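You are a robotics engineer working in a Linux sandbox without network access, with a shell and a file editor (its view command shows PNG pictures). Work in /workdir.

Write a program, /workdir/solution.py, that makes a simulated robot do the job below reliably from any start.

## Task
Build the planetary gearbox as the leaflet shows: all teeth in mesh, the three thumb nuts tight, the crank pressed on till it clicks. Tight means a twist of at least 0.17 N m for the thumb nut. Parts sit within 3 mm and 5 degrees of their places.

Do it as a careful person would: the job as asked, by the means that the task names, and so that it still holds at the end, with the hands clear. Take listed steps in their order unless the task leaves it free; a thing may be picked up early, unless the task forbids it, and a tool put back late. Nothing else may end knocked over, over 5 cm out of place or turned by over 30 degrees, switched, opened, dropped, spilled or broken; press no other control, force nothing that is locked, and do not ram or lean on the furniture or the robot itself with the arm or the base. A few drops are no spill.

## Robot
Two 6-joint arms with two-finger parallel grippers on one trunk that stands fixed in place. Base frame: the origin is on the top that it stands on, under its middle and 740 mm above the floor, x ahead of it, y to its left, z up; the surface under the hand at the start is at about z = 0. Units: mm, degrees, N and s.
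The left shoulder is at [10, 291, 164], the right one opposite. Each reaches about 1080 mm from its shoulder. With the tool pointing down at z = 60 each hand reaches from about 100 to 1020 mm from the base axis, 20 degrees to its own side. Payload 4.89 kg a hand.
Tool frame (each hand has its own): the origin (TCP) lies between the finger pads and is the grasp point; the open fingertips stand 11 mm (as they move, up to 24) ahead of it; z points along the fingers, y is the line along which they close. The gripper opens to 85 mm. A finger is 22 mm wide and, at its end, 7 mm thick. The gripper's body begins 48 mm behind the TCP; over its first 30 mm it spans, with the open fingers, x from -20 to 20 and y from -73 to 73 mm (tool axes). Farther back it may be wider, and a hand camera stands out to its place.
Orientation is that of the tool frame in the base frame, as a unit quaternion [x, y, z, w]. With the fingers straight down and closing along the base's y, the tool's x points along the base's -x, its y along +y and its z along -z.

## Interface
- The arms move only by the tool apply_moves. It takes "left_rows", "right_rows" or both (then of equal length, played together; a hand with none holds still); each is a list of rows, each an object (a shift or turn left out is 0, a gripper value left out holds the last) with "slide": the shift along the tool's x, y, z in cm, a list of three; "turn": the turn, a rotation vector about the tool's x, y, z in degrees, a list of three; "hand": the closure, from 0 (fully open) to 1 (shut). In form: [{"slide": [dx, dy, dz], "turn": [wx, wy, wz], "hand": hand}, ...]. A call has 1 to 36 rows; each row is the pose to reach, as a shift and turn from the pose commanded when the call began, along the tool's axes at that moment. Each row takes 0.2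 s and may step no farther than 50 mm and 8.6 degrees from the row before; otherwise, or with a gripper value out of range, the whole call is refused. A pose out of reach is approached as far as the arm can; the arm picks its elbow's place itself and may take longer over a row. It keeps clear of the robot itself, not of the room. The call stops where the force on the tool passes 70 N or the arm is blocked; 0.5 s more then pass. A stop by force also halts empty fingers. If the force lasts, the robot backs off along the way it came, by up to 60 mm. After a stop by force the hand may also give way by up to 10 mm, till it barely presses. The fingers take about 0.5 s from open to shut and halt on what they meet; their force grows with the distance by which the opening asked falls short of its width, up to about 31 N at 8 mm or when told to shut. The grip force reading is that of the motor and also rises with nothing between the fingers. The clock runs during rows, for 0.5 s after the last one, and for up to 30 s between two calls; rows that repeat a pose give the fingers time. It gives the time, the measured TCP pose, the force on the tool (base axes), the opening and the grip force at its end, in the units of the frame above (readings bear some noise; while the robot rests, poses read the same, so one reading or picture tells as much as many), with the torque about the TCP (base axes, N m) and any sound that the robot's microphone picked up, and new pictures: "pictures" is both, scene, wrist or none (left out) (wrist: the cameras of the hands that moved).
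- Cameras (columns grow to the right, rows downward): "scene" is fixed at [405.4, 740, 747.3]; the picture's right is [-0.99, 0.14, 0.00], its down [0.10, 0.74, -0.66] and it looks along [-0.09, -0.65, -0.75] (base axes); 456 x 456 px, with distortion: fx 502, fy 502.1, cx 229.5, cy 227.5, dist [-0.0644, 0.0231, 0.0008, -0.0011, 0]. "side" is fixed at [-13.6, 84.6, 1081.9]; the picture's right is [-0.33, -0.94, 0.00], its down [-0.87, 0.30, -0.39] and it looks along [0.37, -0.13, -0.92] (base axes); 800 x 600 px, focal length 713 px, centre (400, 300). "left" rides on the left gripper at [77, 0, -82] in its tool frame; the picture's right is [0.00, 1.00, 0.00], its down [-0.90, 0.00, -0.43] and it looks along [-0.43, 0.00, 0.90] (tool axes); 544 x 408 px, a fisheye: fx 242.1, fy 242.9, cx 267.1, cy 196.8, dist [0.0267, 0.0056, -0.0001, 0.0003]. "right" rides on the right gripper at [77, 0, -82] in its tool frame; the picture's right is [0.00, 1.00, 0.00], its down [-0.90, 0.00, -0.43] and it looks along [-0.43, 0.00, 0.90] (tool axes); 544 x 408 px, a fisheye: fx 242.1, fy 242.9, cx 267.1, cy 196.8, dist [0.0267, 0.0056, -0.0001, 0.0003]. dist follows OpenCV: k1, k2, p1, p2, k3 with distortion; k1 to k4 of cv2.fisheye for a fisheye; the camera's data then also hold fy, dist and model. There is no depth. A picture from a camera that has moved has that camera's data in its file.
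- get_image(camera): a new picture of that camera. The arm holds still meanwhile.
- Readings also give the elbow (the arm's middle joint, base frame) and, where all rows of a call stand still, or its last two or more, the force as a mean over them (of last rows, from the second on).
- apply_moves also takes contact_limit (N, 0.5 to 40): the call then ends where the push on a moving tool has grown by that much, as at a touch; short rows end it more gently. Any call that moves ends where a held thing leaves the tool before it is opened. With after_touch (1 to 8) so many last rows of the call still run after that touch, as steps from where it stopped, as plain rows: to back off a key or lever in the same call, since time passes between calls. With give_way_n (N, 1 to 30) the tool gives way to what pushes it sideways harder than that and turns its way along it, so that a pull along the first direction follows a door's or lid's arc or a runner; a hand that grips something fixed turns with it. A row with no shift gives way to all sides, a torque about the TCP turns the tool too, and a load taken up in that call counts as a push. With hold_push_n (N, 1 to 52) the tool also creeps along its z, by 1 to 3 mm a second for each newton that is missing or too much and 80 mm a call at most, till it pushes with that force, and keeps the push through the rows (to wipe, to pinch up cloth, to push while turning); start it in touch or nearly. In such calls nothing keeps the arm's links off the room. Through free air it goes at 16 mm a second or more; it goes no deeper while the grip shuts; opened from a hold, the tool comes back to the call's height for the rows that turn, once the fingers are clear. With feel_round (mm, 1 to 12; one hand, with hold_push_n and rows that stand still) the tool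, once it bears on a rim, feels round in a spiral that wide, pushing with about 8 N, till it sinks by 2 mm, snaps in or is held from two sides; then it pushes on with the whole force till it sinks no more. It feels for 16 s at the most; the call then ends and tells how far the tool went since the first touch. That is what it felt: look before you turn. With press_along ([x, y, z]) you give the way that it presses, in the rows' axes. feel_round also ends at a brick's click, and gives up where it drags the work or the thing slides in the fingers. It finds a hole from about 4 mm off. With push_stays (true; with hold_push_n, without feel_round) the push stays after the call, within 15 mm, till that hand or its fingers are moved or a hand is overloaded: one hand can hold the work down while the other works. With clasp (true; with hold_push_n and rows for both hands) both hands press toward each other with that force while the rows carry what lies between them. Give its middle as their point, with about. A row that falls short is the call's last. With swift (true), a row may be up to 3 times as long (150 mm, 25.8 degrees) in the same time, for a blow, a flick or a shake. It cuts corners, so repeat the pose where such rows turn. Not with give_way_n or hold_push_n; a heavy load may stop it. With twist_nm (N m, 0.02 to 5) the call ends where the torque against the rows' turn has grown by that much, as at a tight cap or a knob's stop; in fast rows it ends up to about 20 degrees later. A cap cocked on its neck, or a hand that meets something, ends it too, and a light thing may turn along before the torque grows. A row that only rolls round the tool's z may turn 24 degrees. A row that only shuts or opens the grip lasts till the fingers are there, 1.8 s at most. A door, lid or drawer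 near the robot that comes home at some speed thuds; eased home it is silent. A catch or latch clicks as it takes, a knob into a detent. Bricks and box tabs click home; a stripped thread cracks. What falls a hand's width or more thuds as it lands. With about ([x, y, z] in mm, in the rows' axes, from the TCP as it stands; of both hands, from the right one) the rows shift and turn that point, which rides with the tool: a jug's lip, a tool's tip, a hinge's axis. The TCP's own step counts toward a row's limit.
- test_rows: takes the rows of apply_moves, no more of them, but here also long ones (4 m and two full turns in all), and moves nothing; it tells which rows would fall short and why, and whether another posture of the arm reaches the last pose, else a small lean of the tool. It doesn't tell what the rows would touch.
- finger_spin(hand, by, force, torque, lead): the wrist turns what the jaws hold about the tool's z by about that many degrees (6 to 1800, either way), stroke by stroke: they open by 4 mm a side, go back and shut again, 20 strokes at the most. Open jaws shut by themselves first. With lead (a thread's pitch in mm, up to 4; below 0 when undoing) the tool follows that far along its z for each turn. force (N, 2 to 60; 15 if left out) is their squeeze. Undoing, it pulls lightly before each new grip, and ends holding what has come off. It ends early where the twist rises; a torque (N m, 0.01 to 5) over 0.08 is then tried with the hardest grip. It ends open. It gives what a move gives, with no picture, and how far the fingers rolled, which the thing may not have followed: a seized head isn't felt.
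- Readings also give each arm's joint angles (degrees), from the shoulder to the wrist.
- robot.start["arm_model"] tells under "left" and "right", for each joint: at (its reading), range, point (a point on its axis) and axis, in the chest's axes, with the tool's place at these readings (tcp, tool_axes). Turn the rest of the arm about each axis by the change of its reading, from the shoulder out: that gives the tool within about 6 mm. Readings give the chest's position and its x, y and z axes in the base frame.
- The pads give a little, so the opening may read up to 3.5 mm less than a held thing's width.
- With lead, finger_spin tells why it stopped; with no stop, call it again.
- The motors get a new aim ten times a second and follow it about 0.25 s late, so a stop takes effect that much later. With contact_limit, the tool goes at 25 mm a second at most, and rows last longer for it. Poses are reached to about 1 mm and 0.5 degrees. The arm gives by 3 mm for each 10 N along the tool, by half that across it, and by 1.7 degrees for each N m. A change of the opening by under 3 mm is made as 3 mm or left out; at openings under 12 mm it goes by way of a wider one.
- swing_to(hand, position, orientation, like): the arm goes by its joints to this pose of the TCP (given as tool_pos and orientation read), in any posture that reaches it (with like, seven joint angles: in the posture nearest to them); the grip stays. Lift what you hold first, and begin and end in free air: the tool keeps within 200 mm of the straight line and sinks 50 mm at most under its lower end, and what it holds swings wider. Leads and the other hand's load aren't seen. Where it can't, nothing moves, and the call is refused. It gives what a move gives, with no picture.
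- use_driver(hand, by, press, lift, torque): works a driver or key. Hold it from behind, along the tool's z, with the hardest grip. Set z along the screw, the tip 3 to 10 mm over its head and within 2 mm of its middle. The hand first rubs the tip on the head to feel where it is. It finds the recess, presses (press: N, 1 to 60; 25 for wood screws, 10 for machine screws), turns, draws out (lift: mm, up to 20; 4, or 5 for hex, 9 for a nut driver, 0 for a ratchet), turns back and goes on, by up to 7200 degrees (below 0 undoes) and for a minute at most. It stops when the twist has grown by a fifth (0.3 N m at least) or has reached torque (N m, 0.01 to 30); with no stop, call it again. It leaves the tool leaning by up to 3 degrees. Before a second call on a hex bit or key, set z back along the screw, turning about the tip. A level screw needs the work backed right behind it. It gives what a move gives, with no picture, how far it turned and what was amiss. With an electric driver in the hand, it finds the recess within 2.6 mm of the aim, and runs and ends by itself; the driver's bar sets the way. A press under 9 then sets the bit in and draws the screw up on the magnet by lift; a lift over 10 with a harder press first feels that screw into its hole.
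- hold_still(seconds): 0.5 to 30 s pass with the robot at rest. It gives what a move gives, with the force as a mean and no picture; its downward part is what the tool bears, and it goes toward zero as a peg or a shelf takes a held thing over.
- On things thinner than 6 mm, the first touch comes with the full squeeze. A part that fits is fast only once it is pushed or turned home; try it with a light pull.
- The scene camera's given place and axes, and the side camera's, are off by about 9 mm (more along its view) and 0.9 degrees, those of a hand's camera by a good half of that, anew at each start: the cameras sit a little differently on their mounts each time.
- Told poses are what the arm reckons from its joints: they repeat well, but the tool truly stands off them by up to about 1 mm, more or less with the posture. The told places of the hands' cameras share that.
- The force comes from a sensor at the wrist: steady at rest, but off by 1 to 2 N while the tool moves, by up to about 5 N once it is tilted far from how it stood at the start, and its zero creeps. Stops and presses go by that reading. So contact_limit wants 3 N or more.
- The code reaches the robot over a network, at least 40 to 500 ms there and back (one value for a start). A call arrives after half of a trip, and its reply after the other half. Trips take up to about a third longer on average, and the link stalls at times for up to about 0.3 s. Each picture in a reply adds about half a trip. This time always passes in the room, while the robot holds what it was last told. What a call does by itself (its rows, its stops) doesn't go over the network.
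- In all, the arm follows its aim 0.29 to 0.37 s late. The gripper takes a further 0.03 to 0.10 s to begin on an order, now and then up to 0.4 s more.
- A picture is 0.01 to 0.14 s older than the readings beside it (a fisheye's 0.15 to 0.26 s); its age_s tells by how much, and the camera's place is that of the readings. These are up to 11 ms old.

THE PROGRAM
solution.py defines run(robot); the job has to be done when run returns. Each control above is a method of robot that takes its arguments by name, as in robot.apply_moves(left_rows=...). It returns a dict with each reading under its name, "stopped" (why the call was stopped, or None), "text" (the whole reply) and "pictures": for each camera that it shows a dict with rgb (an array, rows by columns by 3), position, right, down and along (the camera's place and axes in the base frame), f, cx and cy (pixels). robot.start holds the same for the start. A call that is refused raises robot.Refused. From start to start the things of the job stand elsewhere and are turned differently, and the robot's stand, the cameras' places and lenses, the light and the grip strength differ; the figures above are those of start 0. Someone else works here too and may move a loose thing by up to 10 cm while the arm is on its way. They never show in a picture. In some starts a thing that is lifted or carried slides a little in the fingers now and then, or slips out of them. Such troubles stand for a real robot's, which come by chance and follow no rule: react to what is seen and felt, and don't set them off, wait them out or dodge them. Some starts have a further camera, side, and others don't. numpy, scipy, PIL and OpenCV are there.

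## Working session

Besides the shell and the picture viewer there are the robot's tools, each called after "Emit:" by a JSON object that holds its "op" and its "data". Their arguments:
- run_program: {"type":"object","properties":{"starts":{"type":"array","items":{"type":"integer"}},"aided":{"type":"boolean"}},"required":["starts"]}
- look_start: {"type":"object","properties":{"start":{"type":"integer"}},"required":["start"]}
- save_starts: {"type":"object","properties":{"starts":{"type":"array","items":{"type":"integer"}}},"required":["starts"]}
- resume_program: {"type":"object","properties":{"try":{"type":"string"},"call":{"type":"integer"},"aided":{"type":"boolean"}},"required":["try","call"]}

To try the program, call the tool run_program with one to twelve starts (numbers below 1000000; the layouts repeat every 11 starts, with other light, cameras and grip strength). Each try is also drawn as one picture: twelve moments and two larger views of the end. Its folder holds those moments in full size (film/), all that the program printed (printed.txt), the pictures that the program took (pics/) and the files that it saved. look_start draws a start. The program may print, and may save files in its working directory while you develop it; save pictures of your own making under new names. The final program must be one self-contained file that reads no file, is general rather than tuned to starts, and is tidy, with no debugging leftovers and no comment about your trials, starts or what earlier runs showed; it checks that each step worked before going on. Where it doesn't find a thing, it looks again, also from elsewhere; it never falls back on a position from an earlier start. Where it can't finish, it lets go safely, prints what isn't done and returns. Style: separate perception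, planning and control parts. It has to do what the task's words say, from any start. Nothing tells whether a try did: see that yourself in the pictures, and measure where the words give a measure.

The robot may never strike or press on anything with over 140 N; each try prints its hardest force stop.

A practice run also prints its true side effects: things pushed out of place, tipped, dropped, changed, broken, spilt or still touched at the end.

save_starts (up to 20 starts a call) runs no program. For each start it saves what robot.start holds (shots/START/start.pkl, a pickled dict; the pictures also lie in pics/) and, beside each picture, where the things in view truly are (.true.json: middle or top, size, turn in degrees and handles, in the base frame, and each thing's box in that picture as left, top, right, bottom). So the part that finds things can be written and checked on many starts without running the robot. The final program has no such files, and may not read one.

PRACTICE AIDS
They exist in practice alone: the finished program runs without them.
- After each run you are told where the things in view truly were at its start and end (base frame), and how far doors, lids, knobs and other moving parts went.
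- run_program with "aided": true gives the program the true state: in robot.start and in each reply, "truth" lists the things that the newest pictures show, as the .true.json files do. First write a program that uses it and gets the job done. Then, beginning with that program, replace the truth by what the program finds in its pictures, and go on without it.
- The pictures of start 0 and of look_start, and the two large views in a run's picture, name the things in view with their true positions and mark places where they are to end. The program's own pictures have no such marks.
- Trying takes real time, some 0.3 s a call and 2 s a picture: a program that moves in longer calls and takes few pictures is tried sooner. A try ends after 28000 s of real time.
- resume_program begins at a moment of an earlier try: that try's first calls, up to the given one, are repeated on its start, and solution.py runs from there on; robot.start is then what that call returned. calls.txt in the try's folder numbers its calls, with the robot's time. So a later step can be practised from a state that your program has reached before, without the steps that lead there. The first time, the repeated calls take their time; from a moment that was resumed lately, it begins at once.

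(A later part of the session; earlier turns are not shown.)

```bash
cd /workdir; cat dev/src/d_planning.py
```

```text
# ======================================================================================================
# Planning
# ======================================================================================================

class Chain:
    """Kinematics of one arm with its elbow up. The left arm is the mirror image of the right one."""

    def __init__(self, model, chest):
        points, axes = np.array(model['point']) + chest, np.array(model['axis'])
        self.side = float(np.sign(points[0, 1]))
        self.mirror = np.diag([1.0, -self.side, 1.0, 1.0])
        self.foot = points[0]
        self.upper, self.fore = (np.linalg.norm(np.cross(points[b] - points[a], axes[1])) for a, b in ((1, 3), (3, 4)))
        self.offset = abs((points[5] - points[0]) @ axes[1])
        self.wrist = abs((points[6] - points[5]) @ axes[5])
        self.hand = abs((np.array(model['tcp']) + chest - points[5]) @ axes[6])
        self.limits = np.delete(np.array(model['range'], float), 2, 0) + (1.5, -1.5)
        self.limits[4] = 25.0, 155.0        # away from the wrist's singular postures

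    def _frames(self, joints):
        steps = [pose(transform(self.mirror, self.foot), (0, 0, joints[0])),
                 pose((0, self.offset, 0), (0, joints[1], 0)),
                 pose((0, 0, self.upper), (0, joints[2], 0)),
                 pose((0, 0, self.fore), (0, -joints[3], 0)),
                 pose((self.wrist, 0, 0), (90.0 - joints[4], 0, 0)),
                 pose((0, 0, -self.hand), (0, 180, 0)) @ pose(turn=(0, 0, joints[5]))]
        return [self.mirror @ frame @ self.mirror for frame in itertools.accumulate(steps, np.matmul)]

    def tool(self, joints):
        return self._frames(joints)[-1]

    def joints(self, tool):
        """Joint angles that give this tool pose, or None."""
        tool = self.mirror @ tool @ self.mirror
        along = tool[:3, 2]
        wrist = tool[:3, 3] - self.hand * along - transform(self.mirror, self.foot)
        radius = np.hypot(wrist[0], wrist[1])
        if radius < self.offset + 10.0:
            return None
        swing = bearing(wrist) - np.degrees(np.arcsin(self.offset / radius))
        ahead, across = heading(swing), heading(swing + 90.0)
        link = unit(np.cross(along, across))
        out, up = (wrist - self.wrist * link) @ ahead, (wrist - self.wrist * link)[2]
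        cosine = (out ** 2 + up ** 2 - self.upper ** 2 - self.fore ** 2) / (2 * self.upper * self.fore)
        if abs(cosine) > 0.97:
            return None
        elbow = np.arccos(cosine)
        shoulder = np.arctan2(out, up) - np.arctan2(self.fore * np.sin(elbow), self.upper + self.fore * cosine)
        joints = np.degrees([0.0, shoulder, elbow, shoulder + elbow + np.arctan2(link[2], link @ ahead),
                             np.arccos(along @ across), np.arctan2(link @ tool[:3, 1], -link @ tool[:3, 0])])
        joints[0], joints[3] = wrap(swing), wrap(joints[3] - 100.0) + 100.0
        return joints if np.all((self.limits[:, 0] < joints) & (joints < self.limits[:, 1])) else None

    def balls(self, joints):
        """The links as balls: those from the pedestal to the elbow, and those from there to the wrist."""
        turret, upper, fore, first, second, _ = self._frames(joints)
        inward = -self.side
        near = [beads(turret, (0, 0, 30 - self.foot[2]), (0, 0, 40 - self.foot[2]), 76),
                beads(turret, (0, 0, -70), (0, 0, 15), 60), beads(turret, (0, 0, 0), (0, inward * 155, 0), 60),
                beads(upper, (0, 0, 0), (0, 0, self.upper), 50), beads(fore, (0, -inward * 130, 0), (0, 15 * inward, 0), 57)]
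        far = [beads(fore, (0, -inward * 127, 200), (0, -inward * 127, self.fore), 39),
               beads(first, (0, -inward * 145, 0), (0, 0, 0), 40), beads(first, (-10, 0, 0), (self.wrist, 0, 0), 40),
               beads(second, (0, 0, 20), (0, 0, -100), 40)]
        return np.vstack(near), np.vstack(far)


# ---- Keeping clear -----------------------------------------------------------------------------------

CAMERA_AND_PLUG = np.array([((38.0, -17.0, -126.0), (100.0, 17.0, -75.0)), ((-56.0, -25.0, -122.0), (-38.0, 25.0, -77.0))])
CAMERA_PLACE = np.array([77.0, 0.0, -82.0])
TRUNK = beads(np.eye(4), (0, 0, 0), (0, 0, 350), 38)
HOVER = 45.0                # height over a grip from which the hand goes straight down
CORNERS = np.array(list(itertools.product((0, 1), repeat=3)))


def hand_boxes(opening):
    return np.concatenate([gripper_boxes(opening), CAMERA_AND_PLUG])


def lowest(boxes, frame):
    return transform(frame, boxes[:, CORNERS, np.arange(3)])[..., 2].min()


def box_gap(boxes, frame, balls):
    """Least distance between boxes given in a frame and balls."""
    balls = balls[np.linalg.norm(balls[:, :3] - frame[:3, 3], axis=1) < 220.0 + balls[:, 3]]
    points = transform(inverse(frame), balls[:, :3])
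    outside = np.maximum(boxes[:, None, 0] - points, points - boxes[:, None, 1])
    distance = np.linalg.norm(np.maximum(outside, 0.0), axis=2) + np.minimum(outside.max(2), 0.0)
    return (distance - balls[:, 3]).min(initial=np.inf)


def ball_gap(these, those):
    return (cdist(these[:, :3], those[:, :3]) - these[:, 3, None] - those[:, 3]).min(initial=np.inf)


def line(start, end, step=40.0, turn_step=8.0):
    """Poses from after `start` to `end` on a straight line."""
    shift, turn = end[:3, 3] - start[:3, 3], turn_of(end @ inverse(start))
    count = int(np.ceil(max(np.linalg.norm(shift) / step, np.linalg.norm(turn) / turn_step, 0.5)))
    return [shifted(turned_about(start, start[:3, 3], share * turn), share * shift)
            for share in np.arange(1, count + 1) / count]


def sweep(chain, start, end):
    """Poses from after `start` to `end`, with all joints moving evenly; None if either is out of reach."""
    first, last = chain.joints(start), chain.joints(end)
    if first is None or last is None:
        return None
    poses = [chain.tool(joints) for joints in np.linspace(first, last, 13)]
    longest = max(len(line(a, b, 3.0, 0.6)) for a, b in zip(poses, poses[1:]))
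    return [chain.tool(joints) for joints in np.linspace(first, last, longest + 1)[1:]]


class Room:
    """What one arm has to keep clear of: the table, the things on it, the other arm and its own links."""

    def __init__(self, chain, things, leaflet, other_arm):
        self.chain, self.leaflet = chain, leaflet
        self.robot = np.vstack([TRUNK, other_arm])
        self.other_arm = other_arm
        self.things = np.vstack([leaflet] + [balls_at(thing.points, 1.0) for thing in things])

    def gap(self, tool, opening, load=None):
        """How far the hand and its load (a thing in the tool's frame) stay from the table and the things.
        Minus infinity where the arm cannot take the pose."""
        joints = self.chain.joints(tool)
        if joints is None:
            return -np.inf
        (near, far), boxes = self.chain.balls(joints), hand_boxes(opening)
        robot = np.vstack([near, self.robot])
        if (ball_gap(far, near) < 45.0 or ball_gap(near, self.other_arm) < 30.0 or (far[:, 2] - far[:, 3]).min() < 20.0
                or ball_gap(far, np.vstack([self.robot, self.leaflet])) < 25.0 or box_gap(boxes, tool, robot) < 23.0):
            return -np.inf
        gap = min(lowest(boxes, tool), box_gap(boxes, tool, self.things))
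        if load is not None:
            box, frame = np.array([(load.kind.solid.low, load.kind.solid.high)]), tool @ load.pose
            gap = min(gap, lowest(box, frame), box_gap(box, frame, self.things),
                      10.0 + (cdist(transform(tool, load.points[::8]), robot[:, :3]) - robot[:, 3]).min())
        return gap

    def allows(self, tool, opening, rise=HOVER):
        """Whether the hand can come straight down to this pose from `rise` above it."""
        return all(self.gap(shifted(tool, share * rise * UP), opening) > least
                   for share, least in ((0.0, 0.4), (1.0, 6.0), (0.5, 1.0), (0.2, 0.4)))

    def routes(self, start, goal, opening, load=None):
        """Clear paths from start to goal, the lowest first: up, across by the joints, and down."""
        midway = tool_down(self.chain.foot * (1, 1, 0) + (350.0, -100.0 * self.chain.side, 0.0))
        for via, height in itertools.product(([], [midway]), (0.0, 60.0, 90.0, 130.0, 180.0, 250.0, 330.0)):
            stops = [at_height(stop, max(stop[2, 3], height)) for stop in (start, *via, goal)]
            sweeps = [sweep(self.chain, a, b) for a, b in zip(stops, stops[1:])]
            if all(poses is not None for poses in sweeps):
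                across = sum(sweeps, [])
                up, down = (line(a, b) if abs(a[2, 3] - b[2, 3]) > 0.1 else []
                            for a, b in ((start, stops[0]), (stops[-1], goal)))
                least = min(12.0, max(0.0, min(self.gap(stop, opening, load) for stop in (stops[0], stops[-1])) - 1.0))
                if (all(self.gap(tool, opening, load) > least for tool in across)
                        and all(self.gap(tool, opening, load) > 0.0 for tool in up + down)):
                    yield up + across + down

    def viewpoints(self, point, yaw, distance, opening, load=None, slant=5.0):
        """Tool poses from which the camera sees the point from about this distance, the fittest first.
        `slant` is how far toward the fingers the line of sight should lie from the tool's z."""
        options = itertools.product(np.arange(-180.0, 180.0, 30.0), (0.0, -20.0, -40.0, 20.0),
                                    (0.0, 12.0, 24.0, -15.0), (1.0, 1.25, 1.6))
        for turn, lean, more, farther in sorted(options, key=lambda option: np.abs(option) @ (0.01, 0.06, 0.04, 2.5)):
            angle = np.radians(slant + more)
            tool = tool_down((0, 0, 0), yaw + turn, lean)
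            sight = farther * distance * tool[:3, :3] @ (-np.sin(angle), 0.0, np.cos(angle))
            tool = shifted(tool, point - sight - tool[:3, :3] @ CAMERA_PLACE)
            if slant + more < 31.0 and self.gap(tool, opening, load) > 10.0:
                screens = np.vstack([self.chain.balls(self.chain.joints(tool))[0], self.other_arm, self.leaflet])
                if in_sight(point - sight, point - 0.2 * sight, screens + (0, 0, 0, 15.0)):
                    yield tool


# ---- Grips -------------------------------------------------------------------------------------------

@dataclass
class Handle:
    """A place to grip a part: an upright line midway between the pads, and the bearings along which they may close."""
    place: np.ndarray
    bottom: float
    top: float
    width: float
    bearings: tuple
    for_mounting: bool = True


ALL_ROUND = tuple(np.arange(0.0, 180.0, 15.0))
CENTRE = np.zeros(3)
HANDLES = {
    RING: [Handle(57.25 * heading(stud + offset), 3.0, 20.0, 11.7, (stud + offset,))
           for stud in STUD_ANGLES for offset in (35.0, 45.0, 55.0, 65.0, 75.0, 85.0)],
    CARRIER: [Handle(30.0 * heading(angle), 1.5, 8.0, 20.0, (angle + 90.0,)) for angle in PIN_ANGLES]
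    + [Handle(place, 10.0, 27.0, 10.0, ALL_ROUND[::2], False) for place in PIN_PLACES],
    PLANET: [Handle(CENTRE, 13.5, 24.0, 20.0, ALL_ROUND)],
    SUN: [Handle(CENTRE, 24.0, 41.0, 18.0, ALL_ROUND)],
    SPACER: [Handle(CENTRE, 2.0, 15.0, 15.0, ALL_ROUND)],
    BRIDGE: [Handle(CENTRE, 7.0, 14.0, 31.0, ALL_ROUND)]
    + [Handle(35.0 * heading(angle), 1.5, 6.0, 17.5, (angle + 90.0,), False) for angle in STUD_ANGLES],
    NUT: [Handle(CENTRE, 3.0, 13.0, 23.5, ALL_ROUND)],
    CRANK: [Handle(CENTRE, 2.0, 12.0, 24.0, (90.0,)), Handle(np.array([37.8, 0.0, 0.0]), 16.0, 36.0, 14.0, ALL_ROUND, False)],
}


@dataclass
class Grip:
    tool: np.ndarray        # in the part's frame
    width: float
    cost: float

    @property
    def opening(self):
        return self.width + 12.0


def grip_at(handle, yaw, lean=0.0, sideways=0.0, depth=None):
    """The grip that has the handle's middle `depth` behind the fingertips and `sideways` off the pads' middle."""
    full_depth = (handle.top - handle.bottom) / 2
    depth = full_depth if depth is None else min(depth, full_depth)
    middle = handle.place + (handle.bottom + full_depth) * UP
    tool = tool_down(middle, yaw, lean) @ pose((-sideways, 0, depth - fingertip_reach(handle.width)))
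    return Grip(tool, handle.width, abs(sideways) / 8.0 + (full_depth - depth) / 8.0)


def grip_yaws(handle):
    return [angle + side for angle in handle.bearings for side in (-90.0, 90.0)]


def mounting_grips(kind):
    return [grip_at(handle, yaw) for handle in HANDLES[kind] if handle.for_mounting for yaw in grip_yaws(handle)]


def moving_grips(part, way):
    """Grips that fit the part and clear the table both as it lies and as it would lie in the given way."""
    own = balls_at(part.kind.solid.sparse, 0.0)
    for handle in HANDLES[part.kind]:
        boxes = hand_boxes(handle.width + 2.0)
        for yaw, lean in itertools.product(grip_yaws(handle), np.arange(-180.0, 180.0, 5.0)):
            turn = tool_down((0, 0, 0), yaw, lean)
            ups = [(frame @ turn)[2, :3] for frame in (part.pose, way)]
            if all(abs(up[1]) < 0.2 and -0.72 < up[0] < 0.87 and up[2] < 0 for up in ups):
                options = [grip_at(handle, yaw, lean, sideways, depth)
                           for sideways in (0.0, -3.5, 3.5, -7.0, 7.0) for depth in (None, 4.5, 2.5)]
                for grip in sorted(options, key=lambda grip: grip.cost):
                    if (min(lowest(boxes, frame @ grip.tool) for frame in (part.pose, way)) > 1.2
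                            and box_gap(boxes, grip.tool, own) > 0.7):
                        grip.cost += sum((up[0] / 0.6) ** 2 + (up[1] / 0.15) ** 2 for up in ups)
                        yield grip
                        break


# ---- Where the parts go ------------------------------------------------------------------------------

SEAT_HEIGHTS = {RING: 8.0, CARRIER: 8.0, PLANET: 16.0, SUN: 16.0, SPACER: 28.0, BRIDGE: 43.0, NUT: 49.0, CRANK: 57.0}


def vacant(places, parts):
    return [place for place in places if all(flat_distance(place, part.pose[:3, 3]) > 10.0 for part in parts)]


def seats(kind, scene):
    """The poses, all alike, in which the next part of this kind may sit in the gearbox."""
    base, height = scene.base, SEAT_HEIGHTS[kind]
    centre = base[:2, 3]
    if kind in (RING, CARRIER, BRIDGE):
        return [upright(*centre, height, yaw_of(base) + turn) for turn in (0.0, 120.0, 240.0)]
    turns = np.arange(0.0, 360.0, TOOTH_PITCH)
    if kind in (SPACER, NUT):
        place = vacant(transform(base, STUD_PLACES), scene.mounted(kind))[0]
        return [upright(*place[:2], height, turn) for turn in turns]
    if kind is CRANK:
        sun = scene.mounted(SUN)[0].pose
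        return [upright(*sun[:2, 3], height, yaw_of(sun) + turn) for turn in turns[::3]]
    # The ring has three times a planet's teeth and the sun as many, which sets their turns by the carrier's.
    ring, carrier = yaw_of(scene.mounted(RING)[0].pose), scene.mounted(CARRIER)[0].pose
    orbit = yaw_of(carrier) + PIN_ANGLES[0] - ring
    if kind is SUN:
        return [upright(*centre, height, ring + TOOTH_PITCH / 2 + 4.0 * orbit + turn) for turn in turns]
    place = vacant(transform(carrier, PIN_PLACES), scene.mounted(PLANET))[0]
    return [upright(*place[:2], height, ring - 2.0 * orbit + turn) for turn in turns]


def free_places(part, scene):
    """Points on the table before the robot with room all round for the part and the hand, the best first."""
    size = np.linalg.norm(part.kind.solid.sparse - part.kind.solid.skin.mean(0), axis=1).max()
    taken = np.vstack([thing.points[::6, :2] for thing in scene.things() if thing is not part] + [scene.leaflet[:, :2]])
    places = np.array(list(itertools.product(np.arange(160.0, 521.0, 20.0), np.arange(-440.0, 441.0, 20.0))))
    spare = cdist(places, taken).min(1) - size
    cost = np.linalg.norm(places - part.centre[:2], axis=1) / 250.0 - np.minimum(spare, 70.0) / 25.0
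    return [places[index] for index in np.argsort(cost) if spare[index] > 22.0]


@dataclass
class Plan:
    hand: str
    grip: Grip
    goal: np.ndarray        # the part's pose when it is let go
    mounts: bool


def strain(chain, tool):
    """How near the arm is to the ends of its range; it does not reach far over to the other arm's side."""
    joints = chain.joints(tool)
    if joints is None or tool[1, 3] * chain.side < -230.0:
        return np.inf
    return (joints[5] / 150.0) ** 4 + ((joints[2] - 120.0) / 45.0) ** 4


def plan_mounting(part, goals, rooms, tools):
    """The hand, grip and seat by which the upright part goes straight into the gearbox, or None."""
    options = []
    for (hand, room), grip in itertools.product(rooms.items(), mounting_grips(part.kind)):
        pick = part.pose @ grip.tool
        cost = strain(room.chain, pick) + flat_distance(pick[:3, 3], room.chain.foot) / 100.0
        cost += abs(wrap(tool_yaw(pick) - tool_yaw(tools[hand]))) / 90.0
        if cost < np.inf and room.allows(pick, grip.opening):
            options += [(cost + strain(room.chain, goal @ grip.tool) + abs(wrap(yaw_of(goal) - yaw_of(part.pose))) / 180.0,
                         Plan(hand, grip, goal, True)) for goal in goals]
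    return next((plan for cost, plan in sorted(options, key=lambda option: option[0]) if cost < np.inf
                 and rooms[plan.hand].allows(plan.goal @ plan.grip.tool, plan.grip.width + 7.0, 80.0)), None)


def plan_moving(part, way, places, rooms, tools, suits):
    """The hand, grip and goal by which the part is put down, lying in the given way, in a pose that `suits`."""
    options = []
    for grip, (hand, room) in itertools.product(moving_grips(part, way), rooms.items()):
        pick = part.pose @ grip.tool
        cost = grip.cost + strain(room.chain, pick) + flat_distance(pick[:3, 3], room.chain.foot) / 150.0
        options.append((cost + abs(wrap(tool_yaw(pick) - tool_yaw(tools[hand]))) / 180.0, hand, grip))
    feasible = (option[1:] for option in sorted(options, key=lambda option: option[0])
                if option[0] < np.inf and rooms[option[1]].allows(part.pose @ option[2].tool, option[2].opening))
    for hand, grip in itertools.islice(feasible, 12):
        room, turn = rooms[hand], tool_yaw(part.pose @ grip.tool) - tool_yaw(way @ grip.tool)
        for place, more in itertools.product(places[:400:2], (0.0, -45.0, 45.0, -90.0, 90.0, -135.0, 135.0)):
            goal = upright(0, 0, 0, turn + more) @ way
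            goal = shifted(goal, (*(place - Thing(part.kind, goal).centre[:2]), 0.0))
            if strain(room.chain, goal @ grip.tool) < 1.0 and room.allows(goal @ grip.tool, grip.opening) and suits(goal):
                return Plan(hand, grip, goal, False)
    return None
```

```bash
cd /workdir; cat dev/src/e_control.py dev/src/f_job.py dev/tail.py dev/build.py dev/tr.sh dev/load.py dev/lay.py dev/vis.py /tmp/t4.py; ls dev/x runs
```

```text
# ======================================================================================================
# Control
# ======================================================================================================

class Setback(Exception):
    """A step did not go as planned; it may be tried again."""


class Arm:
    """One arm with its gripper, camera and wrist sensor."""
    MOST_ROWS = 36

    def __init__(self, robot, hand):
        self.robot, self.hand = robot, hand
        self.chain = Chain(robot.start['arm_model'][hand], np.array(robot.start['chest position']))
        self._read(robot.start)
        self.aim = self.tool        # the pose last commanded, from which the rows of a call count
        self.mount = Mount(inverse(self.tool) @ camera_pose(self._picture()))

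    def _read(self, reply):
        self.tool = pose(reply[self.hand + '_tool_pos'])
        self.tool[:3, :3] = Rotation.from_quat(reply[self.hand + '_orientation']).as_matrix()
        self.force = np.array(reply[self.hand + '_contact_force'], float)
        self.torque = np.array(reply[self.hand + '_wrist_torque'], float)
        self.opening = reply[self.hand + '_grip_width']
        self.joints = np.delete(reply[self.hand + '_joint angles'], 2)

    def _picture(self):
        return self.robot.get_image(camera=self.hand)['pictures'][self.hand]

    def _rows(self, poses, **extras):
        steps = [inverse(self.aim) @ target for target in poses]
        return {self.hand + '_rows': [dict(slide=(step[:3, 3] / 10).tolist(), turn=turn_of(step).tolist(), **extras)
                                      for step in steps]}

    def reaches(self, path):
        """Whether the robot finds the whole path within reach and clear of itself."""
        spaced = path[::-1][::len(path) // self.MOST_ROWS + 1][::-1]
        return 'fall short' not in self.robot.test_rows(**self._rows(spaced))['text']

    def follow(self, path, closure=None, **options):
        """Moves through the poses. Returns whether the arm got to the end without being stopped."""
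        extras = {} if closure is None else {'hand': float(np.clip(closure, 0.0, 1.0))}
        for first in range(0, len(path), self.MOST_ROWS):
            poses = path[first:first + self.MOST_ROWS]
            self.reply = self.robot.apply_moves(**self._rows(poses, **extras), **options)
            self._read(self.reply)
            if self.reply['stopped'] or 'out of reach' in self.reply['text']:
                self.aim = self.tool
                return False
            self.aim = poses[-1]
        return True

    def travel(self, path, opening=None):
        """Moves through free air and comes to rest."""
        if not self.follow(path + path[-1:] * 2, None if opening is None else 1.0 - opening / 85.0):
            raise Setback(f'the {self.hand} arm was stopped on its way')
        if np.linalg.norm((self.tool - self.aim)[:3, 3]) > 1.2:
            self.aim = shifted(self.aim, (self.tool - self.aim)[:3, 3])

    def rise(self, height, step=12.0):
        self.travel(line(self.aim, shifted(self.aim, height * UP), step))

    def feel(self, goal, limit, step):
        """Moves straight toward the goal till the push grows by `limit`. Returns whether it got there."""
        return self.follow(line(self.aim, goal, step), contact_limit=limit)

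    def set_opening(self, opening):
        self.follow([self.aim], 1.0 - opening / 85.0)

    def shut(self):
        self.follow([self.aim], 1.0)

    def look(self, screens):
        view = View(self._picture(), self.mount, self.opening, screens)
        self.tool = view.tool
        return view


# ======================================================================================================
# The job
# ======================================================================================================

STEPS = (RING, CARRIER, PLANET, PLANET, PLANET, SUN, SPACER, SPACER, SPACER, BRIDGE, NUT, NUT, NUT, CRANK)
SURVEY_HEIGHT = 330.0       # with the fingertips over the leaflet's top
SURVEY_STOPS = ((520, 330), (540, 90), (280, 90), (300, 330), (360, 540))
ENTRY_HEIGHTS = {RING: 58.0, CARRIER: 40.0, PLANET: 36.0, SUN: 40.0, SPACER: 58.0, BRIDGE: 58.0, NUT: 58.0, CRANK: 68.0}


class Job:
    def __init__(self, robot):
        self.arms = {hand: Arm(robot, hand) for hand in HANDS}
        self.scene = None
        self.held = None        # the part in a hand
        self.load = None        # the same part in that tool's frame

    # ---- Moving and looking --------------------------------------------------------------------------

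    def other(self, arm):
        return next(other for other in self.arms.values() if other is not arm)

    @staticmethod
    def parking(arm):
        return tool_down((480.0, 520.0 * arm.chain.side, SURVEY_HEIGHT))

    @staticmethod
    def links(arm, tool):
        joints = arm.chain.joints(tool)
        return np.vstack([*arm.chain.balls(arm.joints if joints is None else joints), beads(tool, (0, 0, -30), (0, 0, -90), 85)])

    def room(self, arm, without=None, other_parked=False):
        other = self.other(arm)
        things = [thing for thing in self.scene.things() if thing is not without and thing is not self.held]
        return Room(arm.chain, things, self.scene.leaflet, self.links(other, self.parking(other) if other_parked else other.aim))

    def go(self, arm, goal, opening=None):
        """Takes the hand to the goal by a clear path."""
        widest = max(arm.opening, opening or 0.0)
        for path in itertools.islice(self.room(arm).routes(arm.aim, goal, widest, self.load), 8):
            if arm.reaches(path):
                return arm.travel(path, opening)
        raise Setback(f'the {arm.hand} arm has no clear path')

    def use(self, hand):
        """Parks the other arm and returns this one."""
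        arm = self.arms[hand]
        other = self.other(arm)
        if flat_distance(other.aim[:3, 3], self.parking(other)[:3, 3]) > 20.0:
            self.go(other, self.parking(other))
        return arm

    def look(self, arm):
        return arm.look(np.vstack([arm.chain.balls(arm.joints)[0], self.links(self.other(arm), self.other(arm).aim)]))

    def look_at(self, arm, point, yaw, distance, slant=5.0):
        for tool in itertools.islice(self.room(arm).viewpoints(point, yaw, distance, arm.opening, self.load, slant), 6):
            try:
                self.go(arm, tool)
                return self.look(arm)
            except Setback:
                continue
        raise Setback(f'the {arm.hand} camera has no view of the place')

    # ---- Taking stock --------------------------------------------------------------------------------

    def survey(self):
        """Pictures of the whole table, taken from above everything."""
        views = []
        for arm in self.arms.values():
            arm.travel(line(arm.aim, at_height(arm.aim, SURVEY_HEIGHT)))
        for arm in self.arms.values():
            arm.travel(sweep(arm.chain, arm.aim, self.parking(arm)), 85.0)
        for arm in self.arms.values():
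            for x, y in SURVEY_STOPS:
                arm.travel(sweep(arm.chain, arm.aim, tool_down((x, y * arm.chain.side, SURVEY_HEIGHT))))
                views.append(self.look(arm))
            arm.travel(sweep(arm.chain, arm.aim, self.parking(arm)))
        return views

    def take_stock(self):
        """Finds the leaflet, the base and the parts, and calibrates both cameras on the base."""
        views = self.survey()
        self.scene = Scene(locate_leaflet(views).pose)
        self.scene.base = upright(*self.scene.find(BASE, views)[0][0].place[:2])
        for hand in HANDS:
            arm, close = self.use(hand), []
            for yaw, aside, distance, slant in ((0, 0, 260, 0), (60, 35, 200, 10), (120, -35, 200, 0),
                                                (0, 0, 180, 15), (-60, -35, 200, 10), (-120, 35, 200, 0)):
                close.append(self.look_at(arm, self.scene.base[:3, 3] + aside * heading(yaw + 90.0), yaw, distance, slant))
            plate = calibrate(arm.mount, close, self.scene.base)
            studs = locate_studs(plate.pose, close)
            self.scene.base = studs.pose
            note('calib', hand, plate.support, arm.mount.correction[:3, 3], turn_of(arm.mount.correction), show(studs.pose), studs.support)
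        self.scene.leaflet = leaflet_balls(locate_leaflet(views).pose)
        self.scene.update(views)

    # ---- Picking -------------------------------------------------------------------------------------

    def plan(self, part):
        """How to mount the part, or else how to put it where it can be taken for mounting."""
        rooms = {hand: self.room(arm, part, True) for hand, arm in self.arms.items()}
        tools = {hand: arm.aim for hand, arm in self.arms.items()}
        goals = seats(part.kind, self.scene)
        plan = plan_mounting(part, goals, rooms, tools) if tilt_of(part.pose) < 10.0 else None
        plan = plan or plan_moving(part, np.eye(4), free_places(part, self.scene), rooms, tools,
                                   lambda goal: plan_mounting(Thing(part.kind, goal), goals, rooms, tools))
        if plan is None:
            raise Setback(f'there is no way to grip the {part.kind.name}')
        note('plan', part.kind.name, plan.hand, plan.mounts, 'part', show(part.pose), 'pick yaw', round(tool_yaw(part.pose @ plan.grip.tool)), 'tilt', round(180 - tilt_of(part.pose @ plan.grip.tool)), 'goal', show(plan.goal), 'tilt', round(180 - tilt_of(plan.goal @ plan.grip.tool)))
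        return plan

    def inspect(self, part):
        """Looks at the part from above, turned as the hand will take it. Returns the plan and the view."""
        plan = self.plan(part)
        for _ in range(3):
            arm, yaw = self.use(plan.hand), tool_yaw(part.pose @ plan.grip.tool)
            view = self.look_at(arm, part.centre, yaw, 190.0 if part.kind in (RING, BRIDGE) else 165.0)
            fit = locate(part.kind, part.centre, [view], usual_poses(part.kind), 15.0)
            note('top fit', show(fit.pose), round(fit.support, 2), fit.count)
            if fit.support < 0.5:
                raise Setback(f'the {part.kind.name} is not where it was')
            part.pose = fit.pose
            plan = self.plan(part)
            if plan.hand == arm.hand and abs(wrap(tool_yaw(part.pose @ plan.grip.tool) - yaw)) < 35.0:
                break
        return plan, view

    def pick(self, part):
        plan, view = self.inspect(part)
        arm, grip = self.use(plan.hand), plan.grip
        self.go(arm, shifted(part.pose @ grip.tool, HOVER * UP), grip.opening)
        close = self.look(arm)
        fit = refine([part.kind], part.pose, [close], (3, 3, 0.01, 0.01, 0.01, 3))
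        note('hover fit', show(fit.pose), round(fit.support, 2), fit.count)
        fit = refine([part.kind], part.pose, [view, close], (3, 3, 0.8, 0.01, 0.01, 3))
        note('both fit', show(fit.pose), round(fit.support, 2), fit.count)
        part.pose = at_height(fit.pose, 0.0) if tilt_of(fit.pose) < 10 else fit.pose
        if not arm.feel(part.pose @ grip.tool, 6.0, 4.0):
            arm.rise(HOVER)
            raise Setback(f'the fingers met something beside the {part.kind.name}')
        arm.shut()
        note('gripped', arm.opening, grip.width, 'tool off', (inverse(part.pose @ grip.tool) @ arm.tool)[:3, 3])
        expected = inverse(arm.tool) @ part.pose
        arm.rise(HOVER)
        self.held, self.load = part, Thing(part.kind, expected)
        view = self.look(arm)
        for spread in ((2, 2, 0.3, 0.01, 0.01, 3), (2, 2, 2, 3, 3, 3)):
            fit = refine([part.kind], view.tool @ expected, [view], spread)
            note('in hand', (inverse(view.tool) @ fit.pose - expected)[:3, 3], turn_of(inverse(view.tool) @ fit.pose @ inverse(expected)), round(fit.support, 2), fit.count)
        return arm, plan

    def put_down(self, arm, plan):
        goal = plan.goal @ inverse(self.load.pose)
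        self.go(arm, shifted(goal, HOVER * UP))
        arm.feel(shifted(goal, 4.0 * UP), 6.0, 4.0) and arm.feel(shifted(goal, -1.0 * UP), 3.0, 0.6)
        self.release(arm, plan.grip.opening, plan.goal)

    def release(self, arm, opening, place):
        arm.set_opening(opening)
        self.held.pose, self.held, self.load = place, None, None
        arm.rise(max(HOVER, 110.0 - arm.aim[2, 3]))

    # ---- Mounting ------------------------------------------------------------------------------------

    def measure_gearbox(self, views):
        scene = self.scene
        held = [Thing(self.load.kind, view.tool @ self.load.pose) for view in views if self.load]
        fit = refine([BASE, STUDS], scene.base, views, (10, 10, 0.5, 0.01, 0.01, 3), scene.mounted() + held, (10, 5, 3, 2))
        note('base', show(fit.pose), round(fit.support, 2), fit.count, 'moved', (fit.pose - scene.base)[:3, 3])
        scene.move_base(at_height(fit.pose, 0.0))
        for part in scene.mounted():
            others = [other for other in scene.mounted() if other is not part] + held
            fit = refine([part.kind], part.pose, views, (1, 1, 0.5, 0.01, 0.01, 4), others, (4, 3, 2))
            note('   ', part.kind.name, 'in base', show(inverse(scene.base) @ fit.pose), round(fit.support, 2), fit.count)
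            if fit.support > 0.5 and fit.count > 40 and part.kind in (CARRIER, SUN):
                part.pose = at_height(fit.pose, SEAT_HEIGHTS[part.kind])

    def insert(self, arm, plan):
        kind = self.load.kind
        sight = at_height(plan.goal, 20.0)[:3, 3]
        self.measure_gearbox([self.look_at(arm, sight, tool_yaw(plan.goal @ plan.grip.tool), 165.0)])
        seat = min(seats(kind, self.scene), key=lambda seat: abs(wrap(yaw_of(seat) - yaw_of(plan.goal))))
        tool = seat @ inverse(self.load.pose)
        self.go(arm, shifted(tool, (82.0 - seat[2, 3]) * UP))
        arm.travel(line(arm.aim, shifted(tool, (ENTRY_HEIGHTS[kind] + 4.0 - seat[2, 3]) * UP), 10.0))
        view = self.look(arm)
        note('hover error', (view.tool - tool)[:3, 3], turn_of(view.tool @ inverse(tool)))
        self.measure_gearbox([view])
        arm.feel(shifted(tool, -3.0 * UP), 5.0, 1.0)
        short = arm.tool[2, 3] - tool[2, 3]
        note('short by', short, (arm.tool - tool)[:3, 3], arm.force)
        if short > 2.0:
            raise Setback('not seated')
        self.held.mounted = True
        self.release(arm, plan.grip.width + 7.0, seat)

    def mount(self, kind):
        for _ in range(3):
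            part = min(self.scene.loose(kind), key=lambda part: flat_distance(part.centre, self.scene.base[:3, 3]))
            arm, plan = self.pick(part)
            if plan.mounts:
                return self.insert(arm, plan)
            self.put_down(arm, plan)

    def run(self):
        self.take_stock()
        for kind in STEPS:
            note('=====', kind.name, checkpoint(self))
            self.mount(kind)


def run(robot):
    Job(robot).run()


# ---------------- DEV ONLY ----------------
import pickle as _pk, time as _time, traceback as _tb, os as _os
np.set_printoptions(suppress=True, precision=2, linewidth=170)
def show(T): return f'{T[:3,3].round(2)} yaw {yaw_of(T):.2f} tilt {tilt_of(T):.2f}'
def _pack(r):
    r = dict(r)
    if r.get('pictures'):
        r['pictures'] = {k: {**p, 'rgb': cv2.imencode('.png', np.asarray(p['rgb']), [cv2.IMWRITE_PNG_COMPRESSION, 1])[1]} for k, p in r['pictures'].items()}
    return r
class _Recorder:
    def __init__(s, robot):
        s._r = robot; s.start = robot.start; s.Refused = robot.Refused; s.log = []; s.trace = open('trace.txt', 'w')
    def __getattr__(s, name):
        if name.startswith('_'): raise AttributeError(name)
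        def call(**kw):
            try:
                r = getattr(s._r, name)(**kw)
            except s.Refused as e:
                s.log.append((name, kw, {'refused': str(e)})); print(len(s.log), name, 'REFUSED', e, file=s.trace); raise
            s.log.append((name, kw, _pack(r)))
            h = kw.get('hand') or kw.get('camera') or ('left' if 'left_rows' in kw else 'right')
            opts = {k: (len(v) if k.endswith('_rows') else v) for k, v in kw.items()}
            line_ = f'{len(s.log)} {name} {opts}'
            if h + '_tool_pos' in r and name != 'test_rows':
                line_ += f" t={r['clock']} p={r[h+'_tool_pos']} F={r[h+'_contact_force']} M={r[h+'_wrist_torque']} w={r[h+'_grip_width']} g={r[h+'_gripper_force']}"
            notes = [l for l in r.get('text', '').split('\n') if l and not l.startswith(('left_', 'right_', 'clock', 'chest'))]
            print(line_, ('STOP ' + str(r['stopped'])) if r.get('stopped') else '', ' | '.join(notes)[:400] if name != 'get_image' else '', file=s.trace, flush=True)
            return r
        return call
_REC = None
def note(*a):
    if _REC is not None and hasattr(_REC, 'trace'): print('   #', *a, file=_REC.trace, flush=True)
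    else: print('   #', *a)
_main = run
def run(robot):
    global _REC
    _REC = _Recorder(robot); t0 = _time.time()
    try:
        _main(_REC)
    except Exception:
        print(_tb.format_exc()); note(_tb.format_exc())
    finally:
        _pk.dump((_pack(robot.start), _REC.log), open('rec.pkl', 'wb'))
        print('calls', len(_REC.log), 'real', round(_time.time() - t0), 'cpu', round(_time.process_time()))
def checkpoint(job):
    n = len(getattr(_REC, 'log', [])) + _OFFSET
    d = dict(leaflet=job.scene.leaflet, base=job.scene.base, parts=[(p.kind.name, p.pose, p.mounted) for p in job.scene.parts],
             arms={h: {k: v for k, v in vars(a).items() if k not in ('robot', 'reply', 'chain', 'mount')} for h, a in job.arms.items()},
             mounts={h: (a.mount.told, a.mount.correction) for h, a in job.arms.items()}, n=n, start=_pack(_START or _REC.start))
    if hasattr(_REC, 'trace'): _pk.dump(d, open(f'ck{n}.pkl', 'wb'))
    return f'checkpoint {n}'
_OFFSET = 0; _START = None
def restore(robot, path):
    global _OFFSET, _START
    d = _pk.load(open(path, 'rb')); _OFFSET = d['n']; _START = {**d['start'], 'pictures': {}}
    job = Job.__new__(Job); job.arms = {}; job.held = job.load = None
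    for h in HANDS:
        a = job.arms[h] = Arm.__new__(Arm); vars(a).update(d['arms'][h]); a.robot = robot; a.mount = Mount(*d['mounts'][h])
        a.chain = Chain(d['start']['arm_model'][h], np.array(d['start']['chest position']))
    job.scene = Scene(np.eye(4)); job.scene.leaflet = d['leaflet']; job.scene.base = d['base']
    job.scene.parts = [Thing(next(k for k in LOOSE_KINDS if k.name == n), p, m) for n, p, m in d['parts']]
    return job
"""build.py [final | experiment.py]: concatenates src (+ experiment + dev tail) into solution.py"""
import sys,glob,re
src=''.join(open(f).read() for f in sorted(glob.glob('/workdir/dev/src/*.py')))
if sys.argv[1:]==['final']:
    src=''.join(l for l in src.splitlines(True) if not re.match(r'\s*note\(',l))
else:
    for f in sys.argv[1:]: src+='\n\n'+open(f).read()
    src+=open('/workdir/dev/tail.py').read()
compile(src,'solution.py','exec')
open('/workdir/solution.py','w').write(src); print(len(src.splitlines()),'lines')
#!/bin/bash
# tr.sh RUN [from] [to]: compact trace
f=$(ls -d /workdir/runs/$1*|head -1)/trace.txt
grep -v "test_rows.*every row" $f | awk -v a=${2:-0} -v b=${3:-99999} '{ if ($1 ~ /^[0-9]+$/) n=$1; if (n>=a && n<=b) print }' | sed "s/apply_moves //; s/'//g; s/_rows//; s/get_image {camera: /pic /; s/contact_limit/cl/" | cut -c1-${W:-230}
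import glob,pickle,sys,time
_src=''.join(open(f).read() for f in sorted(glob.glob('/workdir/dev/src/*.py')))
open('/tmp/_all.py','w').write(_src)
exec(compile(_src,'/tmp/_all.py','exec'))
import vis
np.set_printoptions(suppress=True,precision=2,linewidth=170)
def overlay(view,things,size=300,pad=14,others=(),reach=2):
    es=[visible_edges(t,view,others,t.kind.creases) for t in things]
    uv=np.vstack([e[1] for e in es]); cr=np.concatenate([e[3] for e in es])
    if not len(uv): return np.zeros((10,10,3),np.uint8)
    lo=np.maximum(uv.min(0).astype(int)-pad,0); hi=uv.max(0).astype(int)+pad
    sc=size/max(hi-lo)
    rgb=np.clip(view.image*170*(0.6+0.4*view.free[...,None]),0,255).astype(np.uint8)
    im=cv2.resize(rgb[lo[1]:hi[1],lo[0]:hi[0]],None,fx=sc,fy=sc,interpolation=cv2.INTER_CUBIC)
    for p,c in zip((uv-lo+.5)*sc-.5,cr):
        x,y=np.round(p).astype(int)
        if 0<=y<im.shape[0] and 0<=x<im.shape[1]: im[max(y-1,0):y+1,max(x-1,0):x+1]=(255,0,255) if c else (0,255,0)
    return im
def show(T): return f'{T[:3,3].round(2)} yaw {yaw_of(T):.2f} tilt {tilt_of(T):.2f}'
def unpack(r):
    r=dict(r)
    if r.get('pictures'): r['pictures']={k:{**p,'rgb':cv2.imdecode(p['rgb'],1)} for k,p in r['pictures'].items()}
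    return r
def load_rec(name):
    s,log=pickle.load(open(glob.glob(f'/workdir/runs/{name}*/rec.pkl')[0] if '_' not in name else f'/workdir/runs/{name}/rec.pkl','rb')); return unpack(s),log
def rec_views(name):
    """{call number: (hand, View)}"""
    s,log=load_rec(name); M={}; last=s; out={}
    for i,(n,kw,r) in enumerate(log,1):
        if n=='get_image':
            h=kw['camera']; p=unpack(r)['pictures'][h]
            if h not in M:
                T=pose(s[h+'_tool_pos']); T[:3,:3]=Rotation.from_quat(s[h+'_orientation']).as_matrix(); M[h]=Mount(inverse(T)@camera_pose(p))
            else: out[i]=(h,View(p,M[h],last[h+'_grip_width']))
        elif 'left_tool_pos' in r: last=r
    return out,M
def note(*a): print('   #',*a)
def rgb(view): return np.clip(view.image*170*(0.6+0.4*view.free[...,None]),0,255).astype(np.uint8)
import json,glob,numpy as np,pickle
def truth(k): 
    f=sorted(glob.glob(f'/workdir/shots/{k}/pics/*.true.json'))[0]
    return json.load(open(f))['things']
if __name__=='__main__':
  import cv2
  ims=[]
  for k in range(11):
    im=np.full((340,560,3),255,np.uint8)
    def px(x,y): return int(280-y*.45),int(325-x*.45)
    for s in (1,-1):
        cv2.circle(im,px(60,420*s),int(75*.45),(0,0,0),1); cv2.circle(im,px(60,420*s),int(258*.45),(200,200,200),1)
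    cv2.circle(im,px(0,0),20,(0,0,0),1)
    s=pickle.load(open(f'shots/{k}/start.pkl','rb'))
    for h in('left','right'): cv2.drawMarker(im,px(*s[h+'_tool_pos'][:2]),(255,0,255),0,8)
    col={'gearbox base':(40,40,40),'ring gear':(128,128,0),'planet carrier':(160,40,110),'planet gear':(0,120,255),'sun gear':(0,220,220),'spacer':(0,0,0),'bearing bridge':(170,170,170),'thumb nut':(0,130,170),'crank':(0,0,255)}
    for t in truth(k):
        c=t['centre']
        if 'leaf' in t['name']:
            cv2.polylines(im,[np.array([px(*p) for p in cv2.boxPoints(((c[0],c[1]),(420,193),t['yaw']))])],True,(0,150,0),1)
        else: cv2.circle(im,px(*c[:2]),int(max(t['size'][:2])*.45/2),col[t['name']],2 if t['size'][0]>70 else -1)
    cv2.putText(im,str(k),(5,20),0,.7,(0,0,0),2); cv2.rectangle(im,(0,0),(559,339),(0,0,0),1)
    ims.append(im)
  ims.append(ims[0]*0)
  cv2.imwrite('dev/v/lay.png',np.vstack([np.hstack(ims[i:i+3]) for i in range(0,12,3)]))
import numpy as np, cv2, pickle
def rect(pic, f=500, size=(900,700), R=None):
    """pinhole view of a fisheye picture"""
    K=np.array([[pic['f'],0,pic['cx']],[0,pic['fy'],pic['cy']],[0,0,1]])
    P=np.array([[f,0,size[0]/2],[0,f,size[1]/2],[0,0,1]])
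    m1,m2=cv2.fisheye.initUndistortRectifyMap(K,np.array(pic['dist'],float),np.eye(3) if R is None else R,P,size,cv2.CV_32FC1)
    return cv2.remap(pic['rgb'],m1,m2,cv2.INTER_CUBIC)
def save(name,img): cv2.imwrite('/workdir/dev/v/'+name+'.png',np.ascontiguousarray(img[...,::-1]))
def tile(ims,n):
    H=max(i.shape[0] for i in ims);W=max(i.shape[1] for i in ims)
    m=np.zeros((H*((len(ims)+n-1)//n),W*n,3),np.uint8)
    for k,i in enumerate(ims): m[(k//n)*H:(k//n)*H+i.shape[0],(k%n)*W:(k%n)*W+i.shape[1]]=i
    return m
def project(pic,P):
    P=np.asarray(P,float); d=P-pic['position']
    x=d@pic['right'];y=d@pic['down'];z=d@pic['along']
    r=np.hypot(x,y)+1e-9; th=np.arctan2(r,z); k=pic['dist']; t2=th*th
    td=th*(1+t2*(k[0]+t2*(k[1]+t2*(k[2]+t2*k[3]))))
    return np.stack([pic['cx']+pic['f']*td*x/r,pic['cy']+pic['fy']*td*y/r],-1)
def plane(pic,o,u,v,w,h,s):
    a,b=np.meshgrid((np.arange(int(w*s))+.5)/s-w/2,(np.arange(int(h*s))+.5)/s-h/2)
    uv=project(pic,np.array(o)+a[...,None]*np.array(u)+b[...,None]*np.array(v)).astype(np.float32)
    return cv2.remap(pic['rgb'],uv[...,0],uv[...,1],cv2.INTER_CUBIC)
def aim(pic,P,w,n=300):
    """pinhole zoom toward point P covering w mm"""
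    P=np.array(P,float); z=P-pic['position']; z/=np.linalg.norm(z)
    x=np.cross(z,[0,0,1.]) if abs(z[2])<0.995 else -np.array(pic['right']); x/=np.linalg.norm(x); y=np.cross(z,x)
    return plane(pic,P,x,y,w,w,n/w)
import sys; sys.path.insert(0,'/workdir/dev')
from load import *
import load
from lay import truth
K={k.name:k for k in LOOSE_KINDS}
load.note=lambda *a:None
for k in map(int,sys.argv[1:]):
    s=pickle.load(open(f'/workdir/shots/{k}/start.pkl','rb'))
    job=Job.__new__(Job); job.held=job.load=None; job.arms={}
    for h in HANDS:
        a=job.arms[h]=Arm.__new__(Arm); a.hand=h; a.chain=Chain(s['arm_model'][h],np.array(s['chest position'])); a.aim=job.parking(a); a.opening=85; a.joints=a.chain.joints(a.aim)
    lf,base,parts=pickle.load(open(f'/tmp/scene{k}.pkl','rb'))
    sc=job.scene=Scene(np.eye(4)); sc.leaflet=lf; sc.base=base; sc.parts=[Thing(K[n],at_height(p,0) if tilt_of(p)<10 else p if n=='crank' else upright(*p[:2,3])) for n,p in parts]
    out=[]
    for kind in STEPS:
        part=min(sc.loose(kind), key=lambda part: flat_distance(part.centre, sc.base[:3, 3]))
        for _ in range(3):
            t0=time.time()
            try: p=job.plan(part)
            except Setback as e: out.append(f'{kind.name} NOPLAN {part.centre.round()}'); p=Plan('left',None,seats(kind,sc)[0],True); part.pose=p.goal; part.mounted=True; break
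            arm=job.arms[p.hand]; pick=part.pose@p.grip.tool; room=job.room(arm,None,True); dt=time.time()-t0
            vp=next(room.viewpoints(part.centre,tool_yaw(pick),165,p.grip.opening),None)
            hov=shifted(pick,HOVER*UP); flags=''
            if vp is None: flags+=' NOVIEW'
            else:
                if next(room.routes(arm.aim,vp,p.grip.opening),None) is None: flags+=' NOROUTE1'
                if next(room.routes(vp,hov,p.grip.opening),None) is None: flags+=' NOROUTE2'
            L=Thing(kind,inverse(p.grip.tool)); room=job.room(arm,part,True)
            if next(room.routes(hov,shifted(p.goal@p.grip.tool,(82-p.goal[2,3] if p.mounts else 45)*UP),p.grip.width,L),None) is None: flags+=' NOROUTE3'
            out.append(f"{kind.name[:4]}:{p.hand[0]}"+('' if p.mounts else f"(move {180-tilt_of(pick):.0f}>{180-tilt_of(p.goal@p.grip.tool):.0f} {flat_distance(part.centre,p.goal[:3,3]):.0f}mm {dt:.1f}s)")+flags)
            part.pose=p.goal
            if p.mounts: part.mounted=True; break
    print(k,' '.join(out),flush=True)
dev/x:
survey.py
touch.py

runs:
002_start0
003_start0
004_start0
005_start0
006_start6
007_start0
007_start1
007_start10
007_start2
007_start3
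007_start4
007_start5
007_start6
007_start7
007_start8
007_start9
008_start6
009_start6
```

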